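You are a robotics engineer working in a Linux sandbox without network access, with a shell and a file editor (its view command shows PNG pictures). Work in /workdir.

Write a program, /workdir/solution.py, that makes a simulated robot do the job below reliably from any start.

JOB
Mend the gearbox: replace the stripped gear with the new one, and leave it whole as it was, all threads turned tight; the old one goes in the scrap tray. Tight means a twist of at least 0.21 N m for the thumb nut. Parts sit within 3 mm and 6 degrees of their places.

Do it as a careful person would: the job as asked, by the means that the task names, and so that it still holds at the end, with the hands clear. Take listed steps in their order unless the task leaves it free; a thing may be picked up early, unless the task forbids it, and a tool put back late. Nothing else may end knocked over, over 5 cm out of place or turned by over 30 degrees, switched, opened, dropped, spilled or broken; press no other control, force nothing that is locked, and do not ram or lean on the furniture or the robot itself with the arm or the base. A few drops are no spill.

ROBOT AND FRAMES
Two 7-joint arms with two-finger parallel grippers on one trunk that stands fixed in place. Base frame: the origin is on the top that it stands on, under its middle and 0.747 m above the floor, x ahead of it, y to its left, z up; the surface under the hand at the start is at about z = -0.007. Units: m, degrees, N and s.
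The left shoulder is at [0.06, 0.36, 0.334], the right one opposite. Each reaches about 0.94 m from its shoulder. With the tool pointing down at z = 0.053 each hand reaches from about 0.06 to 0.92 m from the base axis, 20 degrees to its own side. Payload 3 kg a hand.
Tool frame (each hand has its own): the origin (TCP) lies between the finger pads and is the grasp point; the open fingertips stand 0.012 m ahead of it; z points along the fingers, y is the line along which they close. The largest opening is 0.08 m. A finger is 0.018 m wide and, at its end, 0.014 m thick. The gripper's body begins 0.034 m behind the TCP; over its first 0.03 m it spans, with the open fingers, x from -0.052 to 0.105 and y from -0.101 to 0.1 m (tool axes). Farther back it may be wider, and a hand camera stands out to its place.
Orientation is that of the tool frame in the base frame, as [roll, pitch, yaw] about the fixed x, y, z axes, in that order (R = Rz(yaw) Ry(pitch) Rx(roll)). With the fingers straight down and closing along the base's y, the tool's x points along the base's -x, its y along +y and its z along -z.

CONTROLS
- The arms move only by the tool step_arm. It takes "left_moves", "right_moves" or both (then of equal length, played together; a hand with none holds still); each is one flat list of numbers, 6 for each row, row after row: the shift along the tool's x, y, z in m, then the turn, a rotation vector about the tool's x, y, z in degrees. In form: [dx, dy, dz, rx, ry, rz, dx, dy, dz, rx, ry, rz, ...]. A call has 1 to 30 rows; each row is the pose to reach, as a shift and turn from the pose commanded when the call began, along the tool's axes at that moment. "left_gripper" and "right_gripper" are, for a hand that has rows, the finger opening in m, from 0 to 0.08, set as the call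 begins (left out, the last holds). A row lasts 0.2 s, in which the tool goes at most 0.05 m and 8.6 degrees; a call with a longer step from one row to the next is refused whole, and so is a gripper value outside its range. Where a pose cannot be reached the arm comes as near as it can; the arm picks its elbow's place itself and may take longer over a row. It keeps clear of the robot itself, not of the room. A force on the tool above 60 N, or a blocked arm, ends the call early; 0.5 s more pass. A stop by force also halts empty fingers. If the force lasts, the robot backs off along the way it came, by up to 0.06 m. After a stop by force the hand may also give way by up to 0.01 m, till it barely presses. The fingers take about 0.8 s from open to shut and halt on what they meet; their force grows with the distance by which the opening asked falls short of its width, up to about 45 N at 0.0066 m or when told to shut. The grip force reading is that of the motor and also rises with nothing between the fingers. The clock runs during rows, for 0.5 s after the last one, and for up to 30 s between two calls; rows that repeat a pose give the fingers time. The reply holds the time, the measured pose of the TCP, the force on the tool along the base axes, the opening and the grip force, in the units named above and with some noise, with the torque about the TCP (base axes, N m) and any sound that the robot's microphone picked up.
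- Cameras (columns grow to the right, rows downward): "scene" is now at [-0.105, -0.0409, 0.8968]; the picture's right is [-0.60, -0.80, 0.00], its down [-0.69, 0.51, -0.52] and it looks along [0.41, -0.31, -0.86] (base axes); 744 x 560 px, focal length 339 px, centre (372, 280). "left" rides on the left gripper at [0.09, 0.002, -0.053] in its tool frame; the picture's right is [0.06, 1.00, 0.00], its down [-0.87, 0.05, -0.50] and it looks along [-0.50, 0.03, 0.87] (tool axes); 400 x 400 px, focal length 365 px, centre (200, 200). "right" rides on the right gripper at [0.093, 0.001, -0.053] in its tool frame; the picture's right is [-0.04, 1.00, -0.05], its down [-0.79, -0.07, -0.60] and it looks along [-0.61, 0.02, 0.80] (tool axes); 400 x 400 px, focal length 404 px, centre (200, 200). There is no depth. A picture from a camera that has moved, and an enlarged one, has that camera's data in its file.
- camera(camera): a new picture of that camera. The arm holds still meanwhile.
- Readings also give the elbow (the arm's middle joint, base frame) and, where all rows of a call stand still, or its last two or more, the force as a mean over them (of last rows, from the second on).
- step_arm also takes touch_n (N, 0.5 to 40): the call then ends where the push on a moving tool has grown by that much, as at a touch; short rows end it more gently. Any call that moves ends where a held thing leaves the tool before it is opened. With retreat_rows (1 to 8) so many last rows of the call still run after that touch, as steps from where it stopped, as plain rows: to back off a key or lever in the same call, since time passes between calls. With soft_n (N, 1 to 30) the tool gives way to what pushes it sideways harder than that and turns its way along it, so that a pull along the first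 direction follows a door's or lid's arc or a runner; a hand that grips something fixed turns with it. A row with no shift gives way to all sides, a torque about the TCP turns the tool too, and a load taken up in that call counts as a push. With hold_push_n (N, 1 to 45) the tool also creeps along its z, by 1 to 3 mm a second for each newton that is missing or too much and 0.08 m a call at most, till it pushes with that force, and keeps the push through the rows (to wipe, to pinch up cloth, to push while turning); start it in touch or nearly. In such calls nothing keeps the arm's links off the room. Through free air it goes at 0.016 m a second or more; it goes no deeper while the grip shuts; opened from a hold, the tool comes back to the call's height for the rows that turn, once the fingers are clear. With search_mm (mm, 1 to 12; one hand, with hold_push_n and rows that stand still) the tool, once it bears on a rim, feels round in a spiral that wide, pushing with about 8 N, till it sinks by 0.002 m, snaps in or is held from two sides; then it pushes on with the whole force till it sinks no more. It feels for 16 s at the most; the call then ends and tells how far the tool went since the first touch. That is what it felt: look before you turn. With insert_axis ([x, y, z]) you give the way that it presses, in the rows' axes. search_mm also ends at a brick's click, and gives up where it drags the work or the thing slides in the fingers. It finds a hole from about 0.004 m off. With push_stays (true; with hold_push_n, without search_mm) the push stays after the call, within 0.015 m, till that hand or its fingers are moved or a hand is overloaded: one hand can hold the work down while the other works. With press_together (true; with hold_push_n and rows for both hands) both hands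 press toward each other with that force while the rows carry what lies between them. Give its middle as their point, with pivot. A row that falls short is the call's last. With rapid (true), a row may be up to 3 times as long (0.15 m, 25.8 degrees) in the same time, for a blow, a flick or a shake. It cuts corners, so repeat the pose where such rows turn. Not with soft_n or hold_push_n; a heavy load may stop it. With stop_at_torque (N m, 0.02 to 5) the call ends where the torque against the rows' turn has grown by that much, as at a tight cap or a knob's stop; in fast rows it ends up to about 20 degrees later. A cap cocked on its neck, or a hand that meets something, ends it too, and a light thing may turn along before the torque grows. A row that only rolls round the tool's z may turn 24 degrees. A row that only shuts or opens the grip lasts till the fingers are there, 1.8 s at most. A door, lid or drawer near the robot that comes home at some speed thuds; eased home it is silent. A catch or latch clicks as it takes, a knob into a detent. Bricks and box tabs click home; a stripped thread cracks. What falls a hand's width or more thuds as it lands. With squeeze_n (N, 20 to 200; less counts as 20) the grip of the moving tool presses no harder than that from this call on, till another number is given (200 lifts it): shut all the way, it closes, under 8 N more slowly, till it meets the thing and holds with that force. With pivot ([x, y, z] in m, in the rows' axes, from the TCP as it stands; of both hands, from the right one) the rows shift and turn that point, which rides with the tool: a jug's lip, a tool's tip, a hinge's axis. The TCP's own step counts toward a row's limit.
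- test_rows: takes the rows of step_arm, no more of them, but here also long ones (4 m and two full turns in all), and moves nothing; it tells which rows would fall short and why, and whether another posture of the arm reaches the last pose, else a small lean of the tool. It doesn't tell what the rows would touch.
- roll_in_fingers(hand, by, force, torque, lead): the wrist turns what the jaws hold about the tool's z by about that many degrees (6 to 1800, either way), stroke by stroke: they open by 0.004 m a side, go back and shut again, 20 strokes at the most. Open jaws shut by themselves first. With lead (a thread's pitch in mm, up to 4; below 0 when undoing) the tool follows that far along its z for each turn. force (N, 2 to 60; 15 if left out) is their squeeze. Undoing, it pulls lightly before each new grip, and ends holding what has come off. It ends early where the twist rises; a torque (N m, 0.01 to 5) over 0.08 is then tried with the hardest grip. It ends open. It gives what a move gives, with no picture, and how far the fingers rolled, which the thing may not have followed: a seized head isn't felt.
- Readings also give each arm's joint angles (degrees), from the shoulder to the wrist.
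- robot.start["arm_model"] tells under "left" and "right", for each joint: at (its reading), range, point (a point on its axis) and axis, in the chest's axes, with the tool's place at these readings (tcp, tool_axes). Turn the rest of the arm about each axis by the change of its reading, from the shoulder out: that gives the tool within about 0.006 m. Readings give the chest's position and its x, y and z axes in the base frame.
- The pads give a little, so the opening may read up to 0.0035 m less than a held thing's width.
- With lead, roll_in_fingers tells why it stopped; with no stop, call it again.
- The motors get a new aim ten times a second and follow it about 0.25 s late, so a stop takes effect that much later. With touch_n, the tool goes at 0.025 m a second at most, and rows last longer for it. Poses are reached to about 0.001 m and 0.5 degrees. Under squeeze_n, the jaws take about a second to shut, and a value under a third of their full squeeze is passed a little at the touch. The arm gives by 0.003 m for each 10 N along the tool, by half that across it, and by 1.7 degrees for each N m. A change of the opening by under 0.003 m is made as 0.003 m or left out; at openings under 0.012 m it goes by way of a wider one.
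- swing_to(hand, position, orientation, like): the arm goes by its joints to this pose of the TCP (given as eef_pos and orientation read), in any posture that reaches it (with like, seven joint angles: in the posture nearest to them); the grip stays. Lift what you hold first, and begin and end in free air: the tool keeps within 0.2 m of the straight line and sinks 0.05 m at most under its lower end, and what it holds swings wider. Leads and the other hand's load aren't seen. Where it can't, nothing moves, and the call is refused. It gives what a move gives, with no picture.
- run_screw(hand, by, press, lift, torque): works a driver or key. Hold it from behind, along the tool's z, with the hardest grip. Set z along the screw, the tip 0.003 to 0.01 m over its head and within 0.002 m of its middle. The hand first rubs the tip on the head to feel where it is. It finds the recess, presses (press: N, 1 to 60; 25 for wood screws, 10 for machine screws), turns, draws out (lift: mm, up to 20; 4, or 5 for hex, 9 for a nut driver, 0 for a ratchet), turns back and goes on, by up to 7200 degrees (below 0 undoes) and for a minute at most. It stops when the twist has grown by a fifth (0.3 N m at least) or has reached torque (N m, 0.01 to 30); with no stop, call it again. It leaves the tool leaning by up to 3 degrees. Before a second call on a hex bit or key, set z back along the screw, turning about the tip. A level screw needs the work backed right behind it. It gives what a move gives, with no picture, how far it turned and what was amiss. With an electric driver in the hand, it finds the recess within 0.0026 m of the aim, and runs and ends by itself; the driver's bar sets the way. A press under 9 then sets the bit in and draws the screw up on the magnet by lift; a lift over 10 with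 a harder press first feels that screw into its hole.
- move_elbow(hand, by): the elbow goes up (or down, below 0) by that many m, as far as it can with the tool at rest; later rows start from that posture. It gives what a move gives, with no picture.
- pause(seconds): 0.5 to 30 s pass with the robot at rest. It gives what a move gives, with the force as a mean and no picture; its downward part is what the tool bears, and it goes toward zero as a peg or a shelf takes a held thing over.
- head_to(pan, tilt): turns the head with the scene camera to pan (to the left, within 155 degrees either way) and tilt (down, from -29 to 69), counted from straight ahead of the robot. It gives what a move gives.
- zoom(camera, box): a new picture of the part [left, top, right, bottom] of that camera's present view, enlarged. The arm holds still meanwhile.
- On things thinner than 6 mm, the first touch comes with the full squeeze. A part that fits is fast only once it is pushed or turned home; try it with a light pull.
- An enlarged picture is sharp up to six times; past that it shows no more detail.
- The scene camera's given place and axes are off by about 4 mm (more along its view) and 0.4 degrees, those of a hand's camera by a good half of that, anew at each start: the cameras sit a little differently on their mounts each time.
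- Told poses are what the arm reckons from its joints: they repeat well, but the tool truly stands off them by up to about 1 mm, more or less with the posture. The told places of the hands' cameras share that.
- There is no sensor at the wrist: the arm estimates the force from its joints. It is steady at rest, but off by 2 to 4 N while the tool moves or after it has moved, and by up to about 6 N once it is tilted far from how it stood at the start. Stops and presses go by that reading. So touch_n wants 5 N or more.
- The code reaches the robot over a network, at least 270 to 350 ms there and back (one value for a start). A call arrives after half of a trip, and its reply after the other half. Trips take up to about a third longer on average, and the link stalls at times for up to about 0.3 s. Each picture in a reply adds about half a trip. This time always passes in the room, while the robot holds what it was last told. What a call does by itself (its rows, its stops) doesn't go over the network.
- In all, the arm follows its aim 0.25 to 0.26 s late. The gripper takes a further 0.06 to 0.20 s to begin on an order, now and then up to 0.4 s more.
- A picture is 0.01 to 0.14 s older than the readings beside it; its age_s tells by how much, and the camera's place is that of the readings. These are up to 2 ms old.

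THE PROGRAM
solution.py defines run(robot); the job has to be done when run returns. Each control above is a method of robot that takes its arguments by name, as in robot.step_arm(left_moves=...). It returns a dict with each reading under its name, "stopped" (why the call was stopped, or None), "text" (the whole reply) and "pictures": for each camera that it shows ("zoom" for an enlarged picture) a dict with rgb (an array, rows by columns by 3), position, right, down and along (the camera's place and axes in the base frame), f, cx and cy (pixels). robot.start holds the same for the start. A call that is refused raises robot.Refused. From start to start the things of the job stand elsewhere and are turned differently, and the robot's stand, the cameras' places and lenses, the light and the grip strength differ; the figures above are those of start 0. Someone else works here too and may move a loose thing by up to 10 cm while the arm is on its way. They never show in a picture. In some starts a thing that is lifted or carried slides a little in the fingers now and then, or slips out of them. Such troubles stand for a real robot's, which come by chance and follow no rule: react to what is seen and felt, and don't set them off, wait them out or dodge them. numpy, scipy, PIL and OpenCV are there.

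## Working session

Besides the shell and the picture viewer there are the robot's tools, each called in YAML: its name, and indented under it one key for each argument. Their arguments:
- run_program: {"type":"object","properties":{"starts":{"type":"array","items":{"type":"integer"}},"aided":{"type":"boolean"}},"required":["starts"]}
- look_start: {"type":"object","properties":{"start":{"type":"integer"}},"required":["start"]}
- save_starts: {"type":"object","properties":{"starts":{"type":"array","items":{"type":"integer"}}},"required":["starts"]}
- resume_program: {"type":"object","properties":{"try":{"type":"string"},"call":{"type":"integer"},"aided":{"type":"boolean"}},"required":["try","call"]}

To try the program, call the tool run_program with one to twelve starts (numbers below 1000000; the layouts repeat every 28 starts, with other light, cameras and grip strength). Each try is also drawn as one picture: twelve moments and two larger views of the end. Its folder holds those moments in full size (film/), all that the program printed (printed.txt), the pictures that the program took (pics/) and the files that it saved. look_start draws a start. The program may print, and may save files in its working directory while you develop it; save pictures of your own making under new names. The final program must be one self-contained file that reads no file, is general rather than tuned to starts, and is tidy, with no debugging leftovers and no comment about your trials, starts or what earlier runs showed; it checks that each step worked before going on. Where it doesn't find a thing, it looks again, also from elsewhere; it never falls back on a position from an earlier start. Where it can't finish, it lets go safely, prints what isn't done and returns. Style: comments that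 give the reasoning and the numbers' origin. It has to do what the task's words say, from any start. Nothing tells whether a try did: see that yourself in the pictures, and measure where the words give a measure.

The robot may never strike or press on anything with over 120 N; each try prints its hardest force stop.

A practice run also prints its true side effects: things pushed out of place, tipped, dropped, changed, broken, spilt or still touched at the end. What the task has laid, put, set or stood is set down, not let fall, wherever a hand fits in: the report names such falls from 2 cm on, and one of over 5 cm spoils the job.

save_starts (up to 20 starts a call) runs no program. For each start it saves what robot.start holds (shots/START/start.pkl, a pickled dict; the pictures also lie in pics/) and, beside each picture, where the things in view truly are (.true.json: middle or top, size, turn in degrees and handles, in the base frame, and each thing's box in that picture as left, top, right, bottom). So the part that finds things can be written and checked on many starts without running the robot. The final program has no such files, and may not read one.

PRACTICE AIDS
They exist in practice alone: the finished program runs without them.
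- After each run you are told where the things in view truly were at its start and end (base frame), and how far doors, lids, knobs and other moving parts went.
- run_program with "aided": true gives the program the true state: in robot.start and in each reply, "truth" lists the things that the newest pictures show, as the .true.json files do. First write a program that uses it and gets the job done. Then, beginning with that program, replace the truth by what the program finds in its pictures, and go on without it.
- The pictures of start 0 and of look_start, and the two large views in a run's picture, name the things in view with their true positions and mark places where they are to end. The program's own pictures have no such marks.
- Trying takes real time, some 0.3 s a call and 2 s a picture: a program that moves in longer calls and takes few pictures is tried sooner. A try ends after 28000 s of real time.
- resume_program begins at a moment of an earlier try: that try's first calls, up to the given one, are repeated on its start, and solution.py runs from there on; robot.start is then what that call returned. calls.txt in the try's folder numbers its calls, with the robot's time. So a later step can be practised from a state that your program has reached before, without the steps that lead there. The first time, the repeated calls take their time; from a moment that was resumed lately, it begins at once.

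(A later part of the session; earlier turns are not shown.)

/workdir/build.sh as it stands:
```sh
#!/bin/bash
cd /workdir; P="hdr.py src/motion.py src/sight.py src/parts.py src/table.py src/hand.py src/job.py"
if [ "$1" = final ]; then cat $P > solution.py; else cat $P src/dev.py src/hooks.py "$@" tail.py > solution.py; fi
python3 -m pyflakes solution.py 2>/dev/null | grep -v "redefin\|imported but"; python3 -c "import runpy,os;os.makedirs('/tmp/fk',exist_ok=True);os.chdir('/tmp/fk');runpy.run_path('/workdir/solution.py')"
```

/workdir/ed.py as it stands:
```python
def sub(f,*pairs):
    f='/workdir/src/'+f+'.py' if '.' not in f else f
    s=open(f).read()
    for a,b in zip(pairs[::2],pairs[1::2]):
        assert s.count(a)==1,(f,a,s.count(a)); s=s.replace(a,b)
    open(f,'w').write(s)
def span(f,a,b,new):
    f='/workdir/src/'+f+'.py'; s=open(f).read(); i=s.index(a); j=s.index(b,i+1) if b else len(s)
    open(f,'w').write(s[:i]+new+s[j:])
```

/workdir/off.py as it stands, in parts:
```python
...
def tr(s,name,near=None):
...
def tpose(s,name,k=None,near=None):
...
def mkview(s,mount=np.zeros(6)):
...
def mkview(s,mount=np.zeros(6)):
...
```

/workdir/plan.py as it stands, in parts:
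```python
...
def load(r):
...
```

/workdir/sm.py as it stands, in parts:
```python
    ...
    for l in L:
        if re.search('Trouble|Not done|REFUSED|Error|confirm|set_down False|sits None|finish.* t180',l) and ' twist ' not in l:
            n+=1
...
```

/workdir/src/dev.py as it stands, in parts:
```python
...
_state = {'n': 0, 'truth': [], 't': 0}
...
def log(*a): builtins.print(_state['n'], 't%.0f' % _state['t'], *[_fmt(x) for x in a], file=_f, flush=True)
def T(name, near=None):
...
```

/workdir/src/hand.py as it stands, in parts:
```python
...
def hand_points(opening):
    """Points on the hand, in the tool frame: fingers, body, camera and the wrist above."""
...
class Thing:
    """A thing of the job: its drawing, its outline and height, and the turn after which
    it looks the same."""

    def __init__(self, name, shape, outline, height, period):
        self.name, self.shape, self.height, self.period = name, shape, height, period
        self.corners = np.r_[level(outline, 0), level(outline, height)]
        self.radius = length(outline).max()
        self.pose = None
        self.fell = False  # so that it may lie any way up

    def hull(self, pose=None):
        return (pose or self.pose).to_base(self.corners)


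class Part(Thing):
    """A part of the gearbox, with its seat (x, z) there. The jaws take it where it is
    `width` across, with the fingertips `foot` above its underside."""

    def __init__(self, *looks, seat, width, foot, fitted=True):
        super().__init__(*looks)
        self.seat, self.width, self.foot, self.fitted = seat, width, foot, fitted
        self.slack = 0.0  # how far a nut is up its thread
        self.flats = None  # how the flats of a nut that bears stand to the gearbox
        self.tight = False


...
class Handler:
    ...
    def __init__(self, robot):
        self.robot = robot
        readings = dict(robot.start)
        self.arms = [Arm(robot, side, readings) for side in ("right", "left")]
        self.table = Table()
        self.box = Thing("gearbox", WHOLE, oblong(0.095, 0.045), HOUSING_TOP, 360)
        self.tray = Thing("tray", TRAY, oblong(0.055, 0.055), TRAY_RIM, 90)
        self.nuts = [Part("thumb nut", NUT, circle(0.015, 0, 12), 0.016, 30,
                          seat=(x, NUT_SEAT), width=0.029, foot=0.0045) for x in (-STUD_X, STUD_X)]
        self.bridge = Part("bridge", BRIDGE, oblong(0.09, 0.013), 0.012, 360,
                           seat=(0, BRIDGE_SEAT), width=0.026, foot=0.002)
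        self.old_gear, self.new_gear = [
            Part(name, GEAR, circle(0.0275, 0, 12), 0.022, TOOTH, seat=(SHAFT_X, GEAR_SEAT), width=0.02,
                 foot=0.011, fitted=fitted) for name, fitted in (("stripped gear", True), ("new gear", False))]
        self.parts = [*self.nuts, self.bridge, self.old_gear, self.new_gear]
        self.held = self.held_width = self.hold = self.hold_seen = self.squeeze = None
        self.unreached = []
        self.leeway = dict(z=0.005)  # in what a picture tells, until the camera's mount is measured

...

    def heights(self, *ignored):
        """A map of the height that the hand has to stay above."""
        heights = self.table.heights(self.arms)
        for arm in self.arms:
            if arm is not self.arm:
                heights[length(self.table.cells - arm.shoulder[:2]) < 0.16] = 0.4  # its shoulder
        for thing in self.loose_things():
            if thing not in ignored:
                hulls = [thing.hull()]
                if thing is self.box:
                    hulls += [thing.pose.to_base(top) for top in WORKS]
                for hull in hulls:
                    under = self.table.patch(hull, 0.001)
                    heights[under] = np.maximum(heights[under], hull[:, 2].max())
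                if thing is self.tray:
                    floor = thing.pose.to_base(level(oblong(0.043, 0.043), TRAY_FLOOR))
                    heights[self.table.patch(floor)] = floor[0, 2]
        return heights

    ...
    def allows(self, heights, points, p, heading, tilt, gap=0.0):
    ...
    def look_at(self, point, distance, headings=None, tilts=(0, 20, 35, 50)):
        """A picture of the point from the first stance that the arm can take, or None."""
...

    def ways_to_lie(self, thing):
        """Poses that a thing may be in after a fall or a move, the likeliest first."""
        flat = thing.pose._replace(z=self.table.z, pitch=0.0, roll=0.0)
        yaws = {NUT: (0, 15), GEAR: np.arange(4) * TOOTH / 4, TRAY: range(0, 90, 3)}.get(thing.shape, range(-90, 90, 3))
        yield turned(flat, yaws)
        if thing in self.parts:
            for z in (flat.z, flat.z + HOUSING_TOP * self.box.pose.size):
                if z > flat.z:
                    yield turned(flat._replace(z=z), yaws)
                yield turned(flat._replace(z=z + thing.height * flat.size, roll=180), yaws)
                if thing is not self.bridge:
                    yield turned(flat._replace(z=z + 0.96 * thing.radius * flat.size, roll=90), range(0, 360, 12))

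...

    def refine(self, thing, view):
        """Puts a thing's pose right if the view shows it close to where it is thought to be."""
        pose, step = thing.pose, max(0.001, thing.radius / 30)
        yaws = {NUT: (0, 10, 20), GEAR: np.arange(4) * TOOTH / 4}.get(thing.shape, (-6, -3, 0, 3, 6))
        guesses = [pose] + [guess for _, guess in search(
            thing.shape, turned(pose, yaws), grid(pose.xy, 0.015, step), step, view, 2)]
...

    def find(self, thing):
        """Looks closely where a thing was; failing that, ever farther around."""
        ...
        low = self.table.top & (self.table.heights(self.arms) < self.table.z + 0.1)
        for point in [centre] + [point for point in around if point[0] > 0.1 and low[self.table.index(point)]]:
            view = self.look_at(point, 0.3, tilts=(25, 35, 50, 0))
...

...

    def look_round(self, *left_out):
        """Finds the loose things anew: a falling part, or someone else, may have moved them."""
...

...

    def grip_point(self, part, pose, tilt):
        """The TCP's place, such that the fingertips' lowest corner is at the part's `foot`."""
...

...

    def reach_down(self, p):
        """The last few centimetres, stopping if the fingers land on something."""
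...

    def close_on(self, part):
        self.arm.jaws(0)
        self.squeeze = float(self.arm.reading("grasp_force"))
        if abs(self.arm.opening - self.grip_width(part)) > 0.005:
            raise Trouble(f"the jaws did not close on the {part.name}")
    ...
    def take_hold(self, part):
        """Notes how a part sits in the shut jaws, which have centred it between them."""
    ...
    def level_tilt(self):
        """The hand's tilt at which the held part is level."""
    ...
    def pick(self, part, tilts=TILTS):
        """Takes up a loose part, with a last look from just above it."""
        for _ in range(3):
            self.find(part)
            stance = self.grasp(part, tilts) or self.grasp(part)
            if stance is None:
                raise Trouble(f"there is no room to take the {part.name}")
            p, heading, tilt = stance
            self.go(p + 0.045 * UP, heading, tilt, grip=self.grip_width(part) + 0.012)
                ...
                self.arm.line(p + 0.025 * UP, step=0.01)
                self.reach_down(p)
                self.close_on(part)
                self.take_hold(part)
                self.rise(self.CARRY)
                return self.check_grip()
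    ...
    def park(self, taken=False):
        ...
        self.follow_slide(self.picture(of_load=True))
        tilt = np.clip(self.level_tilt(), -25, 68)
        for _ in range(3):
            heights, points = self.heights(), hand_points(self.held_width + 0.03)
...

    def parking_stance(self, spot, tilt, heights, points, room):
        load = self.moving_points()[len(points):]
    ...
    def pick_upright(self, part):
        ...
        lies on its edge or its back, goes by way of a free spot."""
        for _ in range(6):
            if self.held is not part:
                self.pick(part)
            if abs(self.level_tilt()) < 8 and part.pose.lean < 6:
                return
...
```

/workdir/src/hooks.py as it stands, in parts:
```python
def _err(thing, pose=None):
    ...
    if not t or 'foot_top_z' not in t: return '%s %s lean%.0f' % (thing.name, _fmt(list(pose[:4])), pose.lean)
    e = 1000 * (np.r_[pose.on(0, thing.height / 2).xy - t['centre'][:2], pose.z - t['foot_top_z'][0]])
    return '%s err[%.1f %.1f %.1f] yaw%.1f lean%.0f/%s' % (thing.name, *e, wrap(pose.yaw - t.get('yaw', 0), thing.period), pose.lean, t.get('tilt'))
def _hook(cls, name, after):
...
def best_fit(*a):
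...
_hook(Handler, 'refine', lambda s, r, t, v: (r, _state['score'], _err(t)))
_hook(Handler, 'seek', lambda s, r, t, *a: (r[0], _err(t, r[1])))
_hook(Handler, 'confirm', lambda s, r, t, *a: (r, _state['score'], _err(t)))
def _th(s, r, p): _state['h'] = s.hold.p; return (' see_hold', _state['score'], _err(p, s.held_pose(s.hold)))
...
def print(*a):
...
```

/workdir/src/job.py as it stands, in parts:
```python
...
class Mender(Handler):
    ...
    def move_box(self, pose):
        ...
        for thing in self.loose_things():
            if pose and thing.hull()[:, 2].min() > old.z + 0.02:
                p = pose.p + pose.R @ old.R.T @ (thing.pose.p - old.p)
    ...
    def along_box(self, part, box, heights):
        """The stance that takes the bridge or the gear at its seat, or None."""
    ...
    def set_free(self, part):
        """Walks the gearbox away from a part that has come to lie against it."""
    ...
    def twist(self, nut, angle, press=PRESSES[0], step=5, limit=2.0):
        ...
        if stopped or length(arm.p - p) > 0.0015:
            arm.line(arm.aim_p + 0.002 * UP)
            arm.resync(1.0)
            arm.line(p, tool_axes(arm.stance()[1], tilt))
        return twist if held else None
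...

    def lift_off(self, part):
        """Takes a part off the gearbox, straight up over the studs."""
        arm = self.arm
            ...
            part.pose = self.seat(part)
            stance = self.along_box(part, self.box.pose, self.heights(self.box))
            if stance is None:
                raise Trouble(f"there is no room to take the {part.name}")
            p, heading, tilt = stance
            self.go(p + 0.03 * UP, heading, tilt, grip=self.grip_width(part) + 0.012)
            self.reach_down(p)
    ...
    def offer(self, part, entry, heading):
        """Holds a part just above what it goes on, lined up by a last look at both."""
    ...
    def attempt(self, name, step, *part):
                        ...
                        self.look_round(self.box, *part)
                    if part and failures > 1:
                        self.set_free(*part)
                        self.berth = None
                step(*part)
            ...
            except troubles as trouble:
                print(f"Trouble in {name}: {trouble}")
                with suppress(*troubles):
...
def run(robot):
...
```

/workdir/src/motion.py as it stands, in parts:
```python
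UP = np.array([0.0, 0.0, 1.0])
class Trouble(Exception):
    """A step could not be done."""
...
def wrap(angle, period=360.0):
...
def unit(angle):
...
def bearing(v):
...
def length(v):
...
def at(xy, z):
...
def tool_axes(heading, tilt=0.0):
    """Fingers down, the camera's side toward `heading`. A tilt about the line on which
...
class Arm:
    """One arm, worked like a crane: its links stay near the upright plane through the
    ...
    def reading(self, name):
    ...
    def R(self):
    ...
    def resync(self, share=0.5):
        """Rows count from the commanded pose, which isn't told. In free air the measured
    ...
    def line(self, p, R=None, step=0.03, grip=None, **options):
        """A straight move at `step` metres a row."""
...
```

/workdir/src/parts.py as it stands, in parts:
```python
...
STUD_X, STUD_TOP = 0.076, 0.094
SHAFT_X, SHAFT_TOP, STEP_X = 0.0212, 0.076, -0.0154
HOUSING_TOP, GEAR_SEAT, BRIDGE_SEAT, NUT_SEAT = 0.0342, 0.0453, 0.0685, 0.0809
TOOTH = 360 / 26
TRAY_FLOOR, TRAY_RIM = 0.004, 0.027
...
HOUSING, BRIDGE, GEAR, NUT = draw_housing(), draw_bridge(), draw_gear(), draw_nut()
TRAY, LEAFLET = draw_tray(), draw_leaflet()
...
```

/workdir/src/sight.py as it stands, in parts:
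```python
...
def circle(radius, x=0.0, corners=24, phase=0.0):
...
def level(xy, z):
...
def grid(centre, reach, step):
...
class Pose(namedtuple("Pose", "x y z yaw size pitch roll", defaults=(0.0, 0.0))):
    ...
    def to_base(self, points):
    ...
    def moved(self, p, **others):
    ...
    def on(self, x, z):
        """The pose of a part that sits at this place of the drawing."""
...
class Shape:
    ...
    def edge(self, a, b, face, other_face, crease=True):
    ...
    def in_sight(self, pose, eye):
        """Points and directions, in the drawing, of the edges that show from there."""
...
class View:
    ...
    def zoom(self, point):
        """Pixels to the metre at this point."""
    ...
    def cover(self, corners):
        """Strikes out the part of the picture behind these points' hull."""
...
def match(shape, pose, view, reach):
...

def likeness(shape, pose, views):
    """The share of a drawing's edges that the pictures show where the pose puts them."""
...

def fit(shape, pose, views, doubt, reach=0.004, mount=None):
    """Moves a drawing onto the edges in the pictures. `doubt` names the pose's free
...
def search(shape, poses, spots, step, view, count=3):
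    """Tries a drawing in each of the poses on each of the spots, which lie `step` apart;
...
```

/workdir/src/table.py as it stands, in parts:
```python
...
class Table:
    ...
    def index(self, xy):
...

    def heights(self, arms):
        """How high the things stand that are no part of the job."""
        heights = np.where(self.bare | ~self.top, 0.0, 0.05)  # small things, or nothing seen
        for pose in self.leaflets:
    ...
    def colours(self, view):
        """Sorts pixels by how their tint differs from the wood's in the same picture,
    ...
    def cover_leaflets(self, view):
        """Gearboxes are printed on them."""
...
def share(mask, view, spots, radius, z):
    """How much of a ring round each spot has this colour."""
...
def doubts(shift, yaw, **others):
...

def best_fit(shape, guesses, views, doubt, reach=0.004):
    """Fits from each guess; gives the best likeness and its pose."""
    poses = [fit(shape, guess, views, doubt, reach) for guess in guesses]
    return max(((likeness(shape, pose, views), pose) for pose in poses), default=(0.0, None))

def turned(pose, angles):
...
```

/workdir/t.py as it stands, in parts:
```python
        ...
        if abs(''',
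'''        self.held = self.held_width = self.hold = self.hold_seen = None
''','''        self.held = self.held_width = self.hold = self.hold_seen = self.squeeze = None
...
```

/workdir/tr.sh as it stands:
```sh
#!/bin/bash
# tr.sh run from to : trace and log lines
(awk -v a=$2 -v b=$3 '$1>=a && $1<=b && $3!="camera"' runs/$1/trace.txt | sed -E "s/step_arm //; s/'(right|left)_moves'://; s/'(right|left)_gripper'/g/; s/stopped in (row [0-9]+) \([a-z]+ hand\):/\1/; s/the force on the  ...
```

```bash
cd /workdir && grep -h "slipped" runs/0{1[5-9],2,3}*/log.txt /dev/null -H | sed -E 's/runs\/...?_//; s/\/log.txt:[0-9]+ t[0-9]+ PRINT//; s/Trouble in//; s/: the.*//' | sort | uniq -c | awk '{$1=$1};1' | tr '\n' ';' | cut -c1-2500; echo; ls runs | grep -E "^0(1[5-9]|2|3)" | sed 's/.*_//' | sort -u | wc -l
```

```text
1 start11 fitting the bridge;1 start11 tightening the first nut;1 start12 fitting the new gear;1 start25 putting the first nut on;1 start66 putting the second nut on;1 start66 taking the second nut off;1 start7 putting the stripped gear in the tray;1 start71 taking the first nut off;1 start82 fitting the new gear;1 start82 putting the second nut on;1 start85 putting the stripped gear in the tray;1 start85 taking the first nut off;1 start87 fitting the new gear;1 start90 putting the second nut on;1 start90 taking the first nut off;1 start90 taking the second nut off;3 start91 taking the second nut off;1 start92 taking the first nut off;1 start93 taking the first nut off;

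48
```

```bash
cd /workdir && cat > e.py <<'E'
from ed import *
span('sight','def likeness(','def fit(','''def hits(shape, pose, view):
    """How well a picture shows each edge point where the pose puts it (0 to 1), and its normal."""
    _, _, normals, offsets, clear, reach = match(shape, pose, view, 0.001)
    return clear * np.exp(-(offsets / reach / 0.7) ** 2), normals


def likeness(shape, pose, views):
    """The share of a drawing's edges that the pictures show."""
    found = np.concatenate([hits(shape, pose, view)[0] for view in views])
    return found.sum() / max(len(found), 0.4 * len(shape.in_sight(pose, views[-1].eye)[0]), 1)


def strict_likeness(shape, pose, views):
    """For a part that may lie anywhere and anyhow, when a few parallel lines would pass for
    it: most views have to show its edges whichever way they run. On the part itself the
    worst way scores a fifth less than the whole."""
    scores = []
    for view in views:
        found, normals = hits(shape, pose, view)
        weights = (normals @ unit(np.arange(0, 180, 22.5)).T) ** 4
        scores.append(min(1.2 * np.min(found @ weights / (weights.sum(axis=0) + 2)), likeness(shape, pose, [view])))
    return np.median(scores)


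''')
sub('table','''def best_fit(shape, guesses, views, doubt, reach=0.004):''','''def best_fit(shape, guesses, views, doubt, reach=0.004, judge=likeness):''',
'''max(((likeness(shape, pose, views), pose) for pose in poses)''','''max(((judge(shape, pose, views), pose) for pose in poses)''')
sub('hand','''    it looks the same."""

    def __init__''','''    it looks the same."""

    leans = (0,)

    def __init__''',
'''    `width` across, with the fingertips `foot` above its underside."""

    def __init__(self, *looks, seat, width, foot, fitted=True):
        super().__init__(*looks)
        self.seat, self.width, self.foot, self.fitted = seat, width, foot, fitted
''','''    `width` across, with the fingertips `foot` above its underside. It can rest at these
    `leans`: upright, on its back, on its hub and rim, or on its edge."""

    def __init__(self, *looks, seat, width, foot, leans, fitted=True):
        super().__init__(*looks)
        self.seat, self.width, self.foot, self.leans, self.fitted = seat, width, foot, leans, fitted
''',
'''        self.nuts = [Part("thumb nut", NUT, circle(0.015, 0, 12), 0.016, 30,
                          seat=(x, NUT_SEAT), width=0.029, foot=0.0045) for x in (-STUD_X, STUD_X)]''',
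'''        self.nuts = [Part("thumb nut", NUT, circle(0.015, 0, 12), 0.016, 30, seat=(x, NUT_SEAT), width=0.029,
                          foot=0.0045, leans=(0, 180, 38, 90)) for x in (-STUD_X, STUD_X)]''',
'width=0.026, foot=0.002)','width=0.026, foot=0.002, leans=(0, 180))',
'''                 foot=0.011, fitted=fitted) for name, fitted in (("stripped gear", True), ("new gear", False))]''',
'''                 foot=0.011, leans=(0, 180, 140, 90), fitted=fitted)
            for name, fitted in (("stripped gear", True), ("new gear", False))]''',
'''    CARRY = ''','''    LOW_TILTS = (-25, 54)  # beyond these, the camera or the hand's back is on the table before a nut is
    CARRY = ''',
'''self.hold_seen = self.squeeze = None''','''self.hold_seen = None''',
'''        self.squeeze = float(self.arm.reading("grasp_force"))
''','')
span('hand','    def ways_to_lie(','    def refine(','''    def floors(self, thing, spots):
        """The heights at which a thing may have come to rest, each with its share of the spots."""
        def within(base, half_x, half_y):
            x, y, _ = abs((level(spots, 0) - base.pose.p) @ base.pose.R).T
            return (x < half_x) & (y < half_y)

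        if thing not in self.parts:
            return [(self.table.z, spots)]
        box, tray = self.box, self.tray
        on_box, in_tray = within(box, 0.095, 0.045), within(tray, 0.045, 0.045)
        return [(self.table.z, spots[~on_box & ~in_tray]),
                (tray.pose.on(0, TRAY_FLOOR).z, spots[in_tray]),
                (box.pose.on(0, HOUSING_TOP).z, spots[on_box & ~within(box, 0.095, 0.012)]),
                (box.pose.on(0, GEAR_SEAT + 0.01).z, spots[within(box, 0.06, 0.035)]),
                (box.pose.on(0, NUT_SEAT).z, spots[within(box, 0.065, 0.018)])]

    def ways_to_lie(self, thing, floor):
        """For each of a thing's leans, its poses on a floor at this height."""
        for lean in thing.leans:
            pose = thing.pose._replace(z=0.0, pitch=0.0, roll=lean)
            yaws = {NUT: (0, 15), GEAR: np.arange(4) * TOOTH / 4, TRAY: range(0, 90, 3)}.get(thing.shape, range(-90, 90, 3))
            yield turned(pose._replace(z=floor - pose.to_base(thing.shape.edges[:, 0])[:, 2].min()),
                         range(0, 360, 12) if lean % 180 else yaws)

    def seek(self, thing, view, centre, reach):
        """The poses in which this view may show a thing, the likeliest first, each with its likeness."""
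        self.table.cover_leaflets(view)
        step = max(1.8 / view.zoom(centre), thing.radius / 25)
        spots = grid(centre, reach, step)
        spots = spots[self.table.top[self.table.index(spots)]]
        for other in self.parts:
            if other is not thing and other is not self.held and other.shape is thing.shape:
                view.cover(other.hull(self.seat(other) if other.fitted else other.pose))
        kinds = thing.shape is GEAR and self.table.colours(view)
        judge = strict_likeness if thing in self.parts else likeness
        found = []
        for floor, spots in self.floors(thing, spots):
            if kinds and len(spots):
                white = share(kinds["pale"], view, spots, 0.012, floor + 0.015) > 0.4
                spots = spots[white == (thing is self.new_gear)]  # the stripped one is brown
            for poses in self.ways_to_lie(thing, floor) if len(spots) else ():
                for _, guess in search(thing.shape, poses, spots, step, view, 4 if floor == self.table.z else 2):
                    found.append(best_fit(thing.shape, [guess], [view], doubts(0.004, 8, **self.leeway),
                                          max(step, 0.002), judge))
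        return sorted(found, reverse=True)

''')
span('hand','''        for point in [centre] + [point''','    def look_round(','''        refuted = []
        for point in [centre] + [point for point in around if point[0] > 0.1 and low[self.table.index(point)]]:
            view = self.look_at(point, 0.3, tilts=(25, 35, 50, 0))
            for score, pose in self.seek(thing, view, point, 0.22)[:5] if view else ():
                if score > 0.8 * self.SURE and all(length(pose.p - p) > 0.02 or score > low_score + 0.1
                                                   for low_score, p in refuted):
                    thing.pose = pose
                    if self.confirm(thing, view, near):
                        thing.fell = False
                        return
                    thing.pose = last
                    refuted.append((score, pose.p))
        raise Trouble(f"the {thing.name} is nowhere to be seen")

    def confirm(self, thing, first, distance):
        """Checks a find from close by; a part from two sides, which also tells how it lies."""
        point = thing.pose.on(0, thing.height / 2).p
        second = self.look_at(point, distance)
        if second is None or thing not in self.parts:
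            return second and self.refine(thing, second)
        aside = [heading for heading in self.headings(point) if abs(wrap(heading - self.arm.stance()[1])) > 70]
        close = [view for view in (second, self.look_at(point, distance, aside)) if view]
        guesses = [thing.pose] + [pose for view in close for _, pose in self.seek(thing, view, point, 0.03)[:5]]
        if thing is self.bridge:
            guesses = [twin for pose in guesses for twin in turned(pose, (0, 180))]
        views = [first] + close
        score, pose = best_fit(thing.shape, guesses, views, doubts(0.004, 8), 0.003)
        # Or else it leans on something.
        guesses += [guess.moved(guess.p + rise * UP, pitch=pitch) for guess in (thing.pose, pose)
                    for rise in (0.005, 0.015) for pitch in (-12, -6, 0, 6, 12)]
        propped = best_fit(thing.shape, guesses, views, doubts(0.004, 8, z=0.005, pitch=10, roll=10), 0.004)
        if propped[0] > score + 0.07:
            pose = propped[1]
        if strict_likeness(thing.shape, pose, views) < self.SURE:
            return False
        thing.pose = fit(thing.shape, pose, close, doubts(0.002, 5), 0.002)
        return True

''')
span('hand','    def grip_point(','    def reach_down(','''    def by_rim(self, part, pose):
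        """Whether it is a gear that lies so that its hub can't be taken."""
        return part.shape is GEAR and pose.lean >= 45

    def grip_point(self, part, pose, tilt):
        """The TCP's place, such that the fingertips' lowest corner is at the part's `foot`:
        6 mm under the middle of what they grip."""
        middle = pose.on(0, 0.004 if self.by_rim(part, pose) else part.foot + 0.006).p
        tips = np.abs(unit(tilt)) @ [0.012, 0.009]
        return at(middle, max(middle[2] - 0.006 * pose.size, part.bottom(pose) + 0.002) + tips)

    def grip_width(self, part):
        return part.pose.size * (2 * part.radius if self.by_rim(part, part.pose) else part.width)

    def grasp(self, part, tilts=TILTS, bold=False):
        """A stance that takes a loose part with room for the hand, or None: the least tilted one,
        or the one from which a fallen part can be turned nearest to upright."""
        pose = part.pose
        heights, points = self.heights(part, bold=bold), hand_points(self.grip_width(part) + 0.012)
        headings = self.headings(pose.p)
        if part is self.bridge:
            headings = sorted((pose.yaw, pose.yaw + 180), key=lambda heading: abs(wrap(heading - headings[0])))
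        elif 12 < pose.lean < 160:  # the jaws have to close along a level line of its rim
            headings = [bearing(pose.R[:, 2]) + end + askew for askew in (0, 12, -12) for end in (0, 180)]
        ways = list(product(tilts, headings))
        if pose.lean > 12:
            def lean_left(way):
                axis = tool_axes(*way[::-1]).T @ pose.R[:, 2]
                return -round(max(tool_axes(0, tilt)[2] @ axis for tilt in np.linspace(*self.LOW_TILTS, 9)), 1)
            ways = sorted(product((*self.TILTS, self.LOW_TILTS[0]), headings), key=lean_left)
        for tilt, heading in ways:
            stance = self.grip_point(part, pose, tilt), heading, tilt
            if self.allows(heights, points, *stance):
                return stance
        return None

''')
sub('hand','''        return (pose or self.pose).to_base(self.corners)
''','''        return (pose or self.pose).to_base(self.corners)

    def bottom(self, pose):
        return pose.to_base(self.shape.edges[:, 0])[:, 2].min()
''','''floor - pose.to_base(thing.shape.edges[:, 0])[:, 2].min()),
                         range''','''floor - thing.bottom(pose)), range''',
'''    def heights(self, *ignored):
        """A map of the height that the hand has to stay above."""
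        heights = self.table.heights(self.arms)''','''    def heights(self, *ignored, bold=False):
        """A map of the height that the hand has to stay above. A bold one takes the small
        things on the table for sheets of paper, and leaves it to the touch to tell."""
        heights = self.table.heights(self.arms, 0.0 if bold else 0.05)''',
'''self.grasp(part, tilts) or self.grasp(part)
''','''self.grasp(part, tilts) or self.grasp(part) or self.grasp(part, bold=True)
''',
'''                self.reach_down(p)
                self.close_on(part)
                self.take_hold(part)
''','''                self.unreached.append((p, self.arm.aim_R))  # not to be tried again, unless it works
                self.reach_down(p)
                self.unreached.pop()
                self.close_on(part)
                self.take_hold(part)
''',
'''        tilt = np.clip(self.level_tilt(), -25, 68)
''','''        tilt = self.parking_tilt()
''',
'''    def parking_stance(''','''    def parking_tilt(self):
        """The tilt that has the held part nearest to level. A nut on its back tips onto its edge
        only past 69 degrees; with less to be had, it goes to a better place as it is."""
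        level_at, now = self.level_tilt(), self.arm.stance()[2]
        tilt = min((np.clip(level_at, *self.LOW_TILTS), *self.LOW_TILTS), key=lambda tilt: abs(wrap(tilt - level_at)))
        if abs(level_at - now) < 8 or self.held.pose.lean > 160 and self.held.shape is NUT and abs(tilt - now) < 72:
            return level_at if abs(level_at - now) < 8 else now
        return tilt

    def parking_stance(''',
'''        for _ in range(6):
            if self.held is not part:
                self.pick(part)
''','''        for _ in range(7):
            if self.held is not part:
                self.pick(part)
''',
'''            self.find(part)
            stance = self.grasp(part, tilts)''','''            self.find(part)
            if part is self.bridge and part.pose.lean > 45:
                part.fell = True
                raise Trouble("the bridge lies on its back, and the hand can't turn it over")
            stance = self.grasp(part, tilts)''')
sub('hand','''        if abs(level_at - now) < 8 or self.held.pose.lean > 160 and self.held.shape is NUT and abs(tilt - now) < 72:
            return level_at if abs(level_at - now) < 8 else now
        return tilt
''','''        return now if self.held.shape is NUT and self.held.pose.lean > 160 and abs(tilt - now) < 72 else tilt
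''','''        tilt = min((np.clip(level_at, *self.LOW_TILTS), *self.LOW_TILTS), key=lambda tilt: abs(wrap(tilt - level_at)))
''','''        low, high = self.LOW_TILTS
        tilt = min((np.clip(level_at, low, max(high, now + 2)), low, high), key=lambda tilt: abs(wrap(tilt - level_at)))
''')
sub('table','''    def heights(self, arms):
        """How high the things stand that are no part of the job."""
        heights = np.where(self.bare | ~self.top, 0.0, 0.05)  # small things, or nothing seen''','''    def heights(self, arms, small=0.05):
        """How high the things stand that are no part of the job. Where no wood has been seen,
        a small one may stand."""
        heights = np.where(self.bare | ~self.top, 0.0, small)''')
sub('job','thing.hull()[:, 2].min() > old.z + 0.02','thing.bottom(thing.pose) > old.z + 0.02',
'''            arm.line(arm.aim_p + 0.002 * UP)
            arm.resync(1.0)
            arm.line(p, tool_axes''','''            p += arm.R[:, 1] * (arm.R[:, 1] @ (arm.p - p))  # this way the jaws have centred the hand
            arm.line(arm.aim_p + 0.002 * UP)
            arm.resync(1.0)
            arm.line(p, tool_axes''',
'''                    if part and failures > 1:
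                        self.set_free(*part)
                        self.berth = None''','''                    self.berth = self.berth if failures < 2 else None
                    if part and failures > 1:
                        self.set_free(*part)''')
sub('job','''                    self.berth = self.berth if failures < 2 else None
                    if part and failures > 1:
                        self.set_free(*part)''','''                    if part and failures > 1:
                        self.set_free(*part)
                        self.berth = None''')
sub('hooks',"(r[0], _err(t, r[1])))","r and (r[0][0], _err(t, r[0][1]), [(round(float(a), 2), round(b.lean)) for a, b in r[1:4]]) or None)",
"""_hook(Handler, 'confirm', lambda s, r, t, *a: (r, _state['score'], _err(t)))""","""_sl = strict_likeness
def strict_likeness(*a):
    r = _sl(*a); _state['strict'] = round(float(r), 2); return r
_hook(Handler, 'confirm', lambda s, r, t, *a: (r, _state['strict'] if t in s.parts else _state['score'], _err(t), 'z%.0f' % (1000 * (t.bottom(t.pose) - s.table.z))))""",
"pose.z - t['foot_top_z'][0]]","pose.on(0, thing.height / 2).z - t['centre'][2] if pose.lean > 3 else pose.z - t['foot_top_z'][0]]")
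E
python3 e.py && ./build.sh && ./tr.sh 030_start89 596 613 30 | cut -c1-150 | grep -v swing_to | tail -12; ./tr.sh 030_start89 205 226 40 | grep -E "^[0-9]+ t" | cut -c1-150
```

```text
602 t1173 swing False 0 0.63 -89 270.4
603 1175.4 {(3,[0,0,-.04,0,0,0])} [.3947,-.297,.1327] [180,.1,172.1] [.1,.3,-1.6] [-.19,.14,-.04] .0394 .0 [10.7,-10.4,-.1,167,-.1,23.3,18.6]
604 1178.2 {(8,[.0089,-.0413,-.0505,.0174,.048,39.7241]),g:.08} [.3803,-.3366,.1838] [-179.8,.3,132.5] [.4,.3,-1.1] [-.05,.02,.12] .0794 .0 [1.1,-24.7
605 t1178 refine True 0.66 gearbox err[-1.3 0.8 0.2] yaw-0.3 lean0/0
606 1180.0 {(2,[.0003,0,.0001,-.0998,.1501,.0472]),g:.08} [.3803,-.3365,.1837] [179.8,-.1,132.6] [1.4,.7,-1.3] [-.12,.1,.1] .0794 .1 [1.4,-24.7,3.3,16
607 t1180 refine True 0.66 gearbox err[-1.5 0.9 0.2] yaw-0.3 lean0/0
608 1183.4 {(10,[.016,.0595,.029,.1167,.0051,-58.2116]),g:.08} [.4136,-.2842,.1545] [179.8,-.2,-169.4] [-.2,-2.7,.9] [.08,-.13,-.04] .0794 .1 [14.1,-1
610 1186.3 {(8,[-.0345,-.0001,.0275,.1125,39.9001,-.0104]),g:.08} [.4471,-.2779,.1267] [-179.9,-40.3,-169.5] [1.5,-1.7,.9] [-.03,.04,-.44] .0794 .1 [1
611 t1186 height_on_seat sits 0.0004 0.74 thumb nut T(thumb nut [0.396,-0.297,0.085] y16.0 t0)
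612 1189.9 {(11,[-.0701,-.1736,.001,-2.374,-40.1017,6.3831]),g:.08} [.5311,-.4392,.0811] [-179.8,.1,-176.2] [.2,.3,-.2] [-.06,-.02,.09] .0794 .1 [-.7,
613 t1190 refine True 0.86 thumb nut err[-0.4 0.3 0.3] yaw0.4 lean0/0
613 t1190 PRINT Trouble in putting the second nut on: there is no room to take the thumb nut
209 t447 set_down True [0.46,-0.53,0.0088] 0 0
212 t454 refine True 0.67 gearbox err[-0.3 0.4 0.3] yaw0.2 lean0/0
217 t466 take_hold  see_hold 0.82 bridge err[-0.4 0.4 0.1] yaw0.2 lean0/0
219 t469 follow_slide  see_hold [-0.2,0.4,-0.2] bridge err[-0.1 0.7 0.5] yaw0.1 lean0/0
224 t483 set_down True [0.31,-0.125,0.008] 0 0
226 t489 refine True 0.57 gearbox err[-0.3 0.3 0.3] yaw0.1 lean0/0
226 t489 PRINT Trouble in putting the stripped gear in the tray: there is no room to take the stripped gear
```

```bash
cd /workdir && cat > e.py <<'E'
from ed import *
sub('job','''            stance = self.along_box(part, self.box.pose, self.heights(self.box))
            if stance is None:
                raise Trouble(f"there is no room to take the {part.name}")
            p, heading, tilt = stance
''','''            p, heading, tilt = self.seat_stance(part)
''','''        stance = self.along_box(part, self.box.pose, self.heights(self.box))
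        if stance is None:
            raise Trouble(f"there is no room to fit the {part.name}")
        self.offer(part, STUD_TOP if part is self.bridge else SHAFT_TOP, stance[1])
''','''        self.offer(part, STUD_TOP if part is self.bridge else SHAFT_TOP, self.seat_stance(part)[1])
''','''    def lift_off(self, part):
''','''    def seat_stance(self, part):
        stance = self.along_box(part, self.box.pose, self.heights(self.box))
        if stance is None:
            self.berth = None
            raise Trouble(f"the hand has no room at the {part.name}'s seat")
        return stance

    def lift_off(self, part):
''')
E
python3 e.py
cat > drop.py <<'E'
_play = Arm.play
_drop = dict(n=0, rng=None)
def _dplay(self, poses, grip=None, **o):
    import inspect
    M = _state.get('me')
    if _drop['rng'] is None: _drop['rng'] = np.random.default_rng(int(abs(self.robot.start['pictures']['scene']['position'][0]) * 1e6) + SEED)
    rng = _drop['rng']
    if M and M.held and inspect.stack()[1].function == 'follow' and len(poses) > 4 and _drop['n'] < 4 and rng.random() < {NUT: .4, GEAR: .5, BRIDGE: .2}[M.held.shape] and _drop.get(M.held, 0) < 1 + (M.held.shape is NUT and M.bridge.pose is not None):
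        _drop['n'] += 1; _drop[M.held] = _drop.get(M.held, 0) + 1
        z = np.array([p[2] for p, R in poses[:-3]]); k = rng.choice(len(z), p=z ** 3 / (z ** 3).sum())
        _play(self, poses[:k]); _play(self, poses[k:k + 3], 0.08); log('DROP', M.held.name, self.p); _play(self, [(self.aim_p, self.aim_R)] * 3, 0)
        return 'dropping'
    return _play(self, poses, grip, **o)
Arm.play = _dplay
SEED = 0
E
./build.sh drop.py; sed -i "s/Trouble|Not done/DROP|Trouble|Not done/" sm.py; sed -i "s/and ' twist ' not in l/and ' twist ' not in l and 'slipped' not in l/" sm.py; ./tr.sh 030_start89 270 283 60 | grep -E "^[0-9]+ t" | cut -c1-150
cat > t7.py <<'E'
from off import *
D=pickle.load(open('finds.pkl','rb'))
for name,sh in (('bridge',BRIDGE),('new gear',GEAR),('stripped gear',GEAR)):
    R=[]
    for s in [s for s in D if name in s['tag']][::2]:
        t=tr(s,name)
        if not t or t['tilt']>3: continue
        v=mkview(s,s['mount']); sc,p=best_fit(sh,turned(tpose(s,name,s['size']),(0,4,8) if sh is GEAR else (0,)),[v],doubts(.003,5),.002)
        R.append((sc,strict_likeness(sh,p,[v])))
    print(name,len(R),np.percentile(R,(0,5,25,50),axis=0).T.round(2).tolist())
E
python3 t7.py
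```

```text
272 t570 refine True 0.63 tray err[1.3 0.6 0.3] yaw-0.2 lean0/0
275 t578 refine True 0.66 thumb nut err[-0.4 0.5 0.3] yaw-0.8 lean0/0
278 t585 refine False 0.14 thumb nut err[-58.5 -80.9 0.3] yaw0.3 lean0/0
280 t587 seek 0.6357 thumb nut err[-136.1 -182.3 15.2] yaw-14.9 lean90/0
283 t596 seek 0.2797 thumb nut err[-150.8 -183.5 15.2] yaw3.2 lean90/0
283 t596 confirm True 0.4 thumb nut err[-136.2 -182.3 16.1] yaw14.9 lean90/0
bridge 47 [[0.54, 0.61, 0.71, 0.76], [0.54, 0.61, 0.71, 0.75]]
new gear 95 [[0.61, 0.75, 0.8, 0.83], [0.6, 0.75, 0.8, 0.83]]
stripped gear 88 [[0.23, 0.56, 0.64, 0.68], [0.23, 0.55, 0.64, 0.68]]
```

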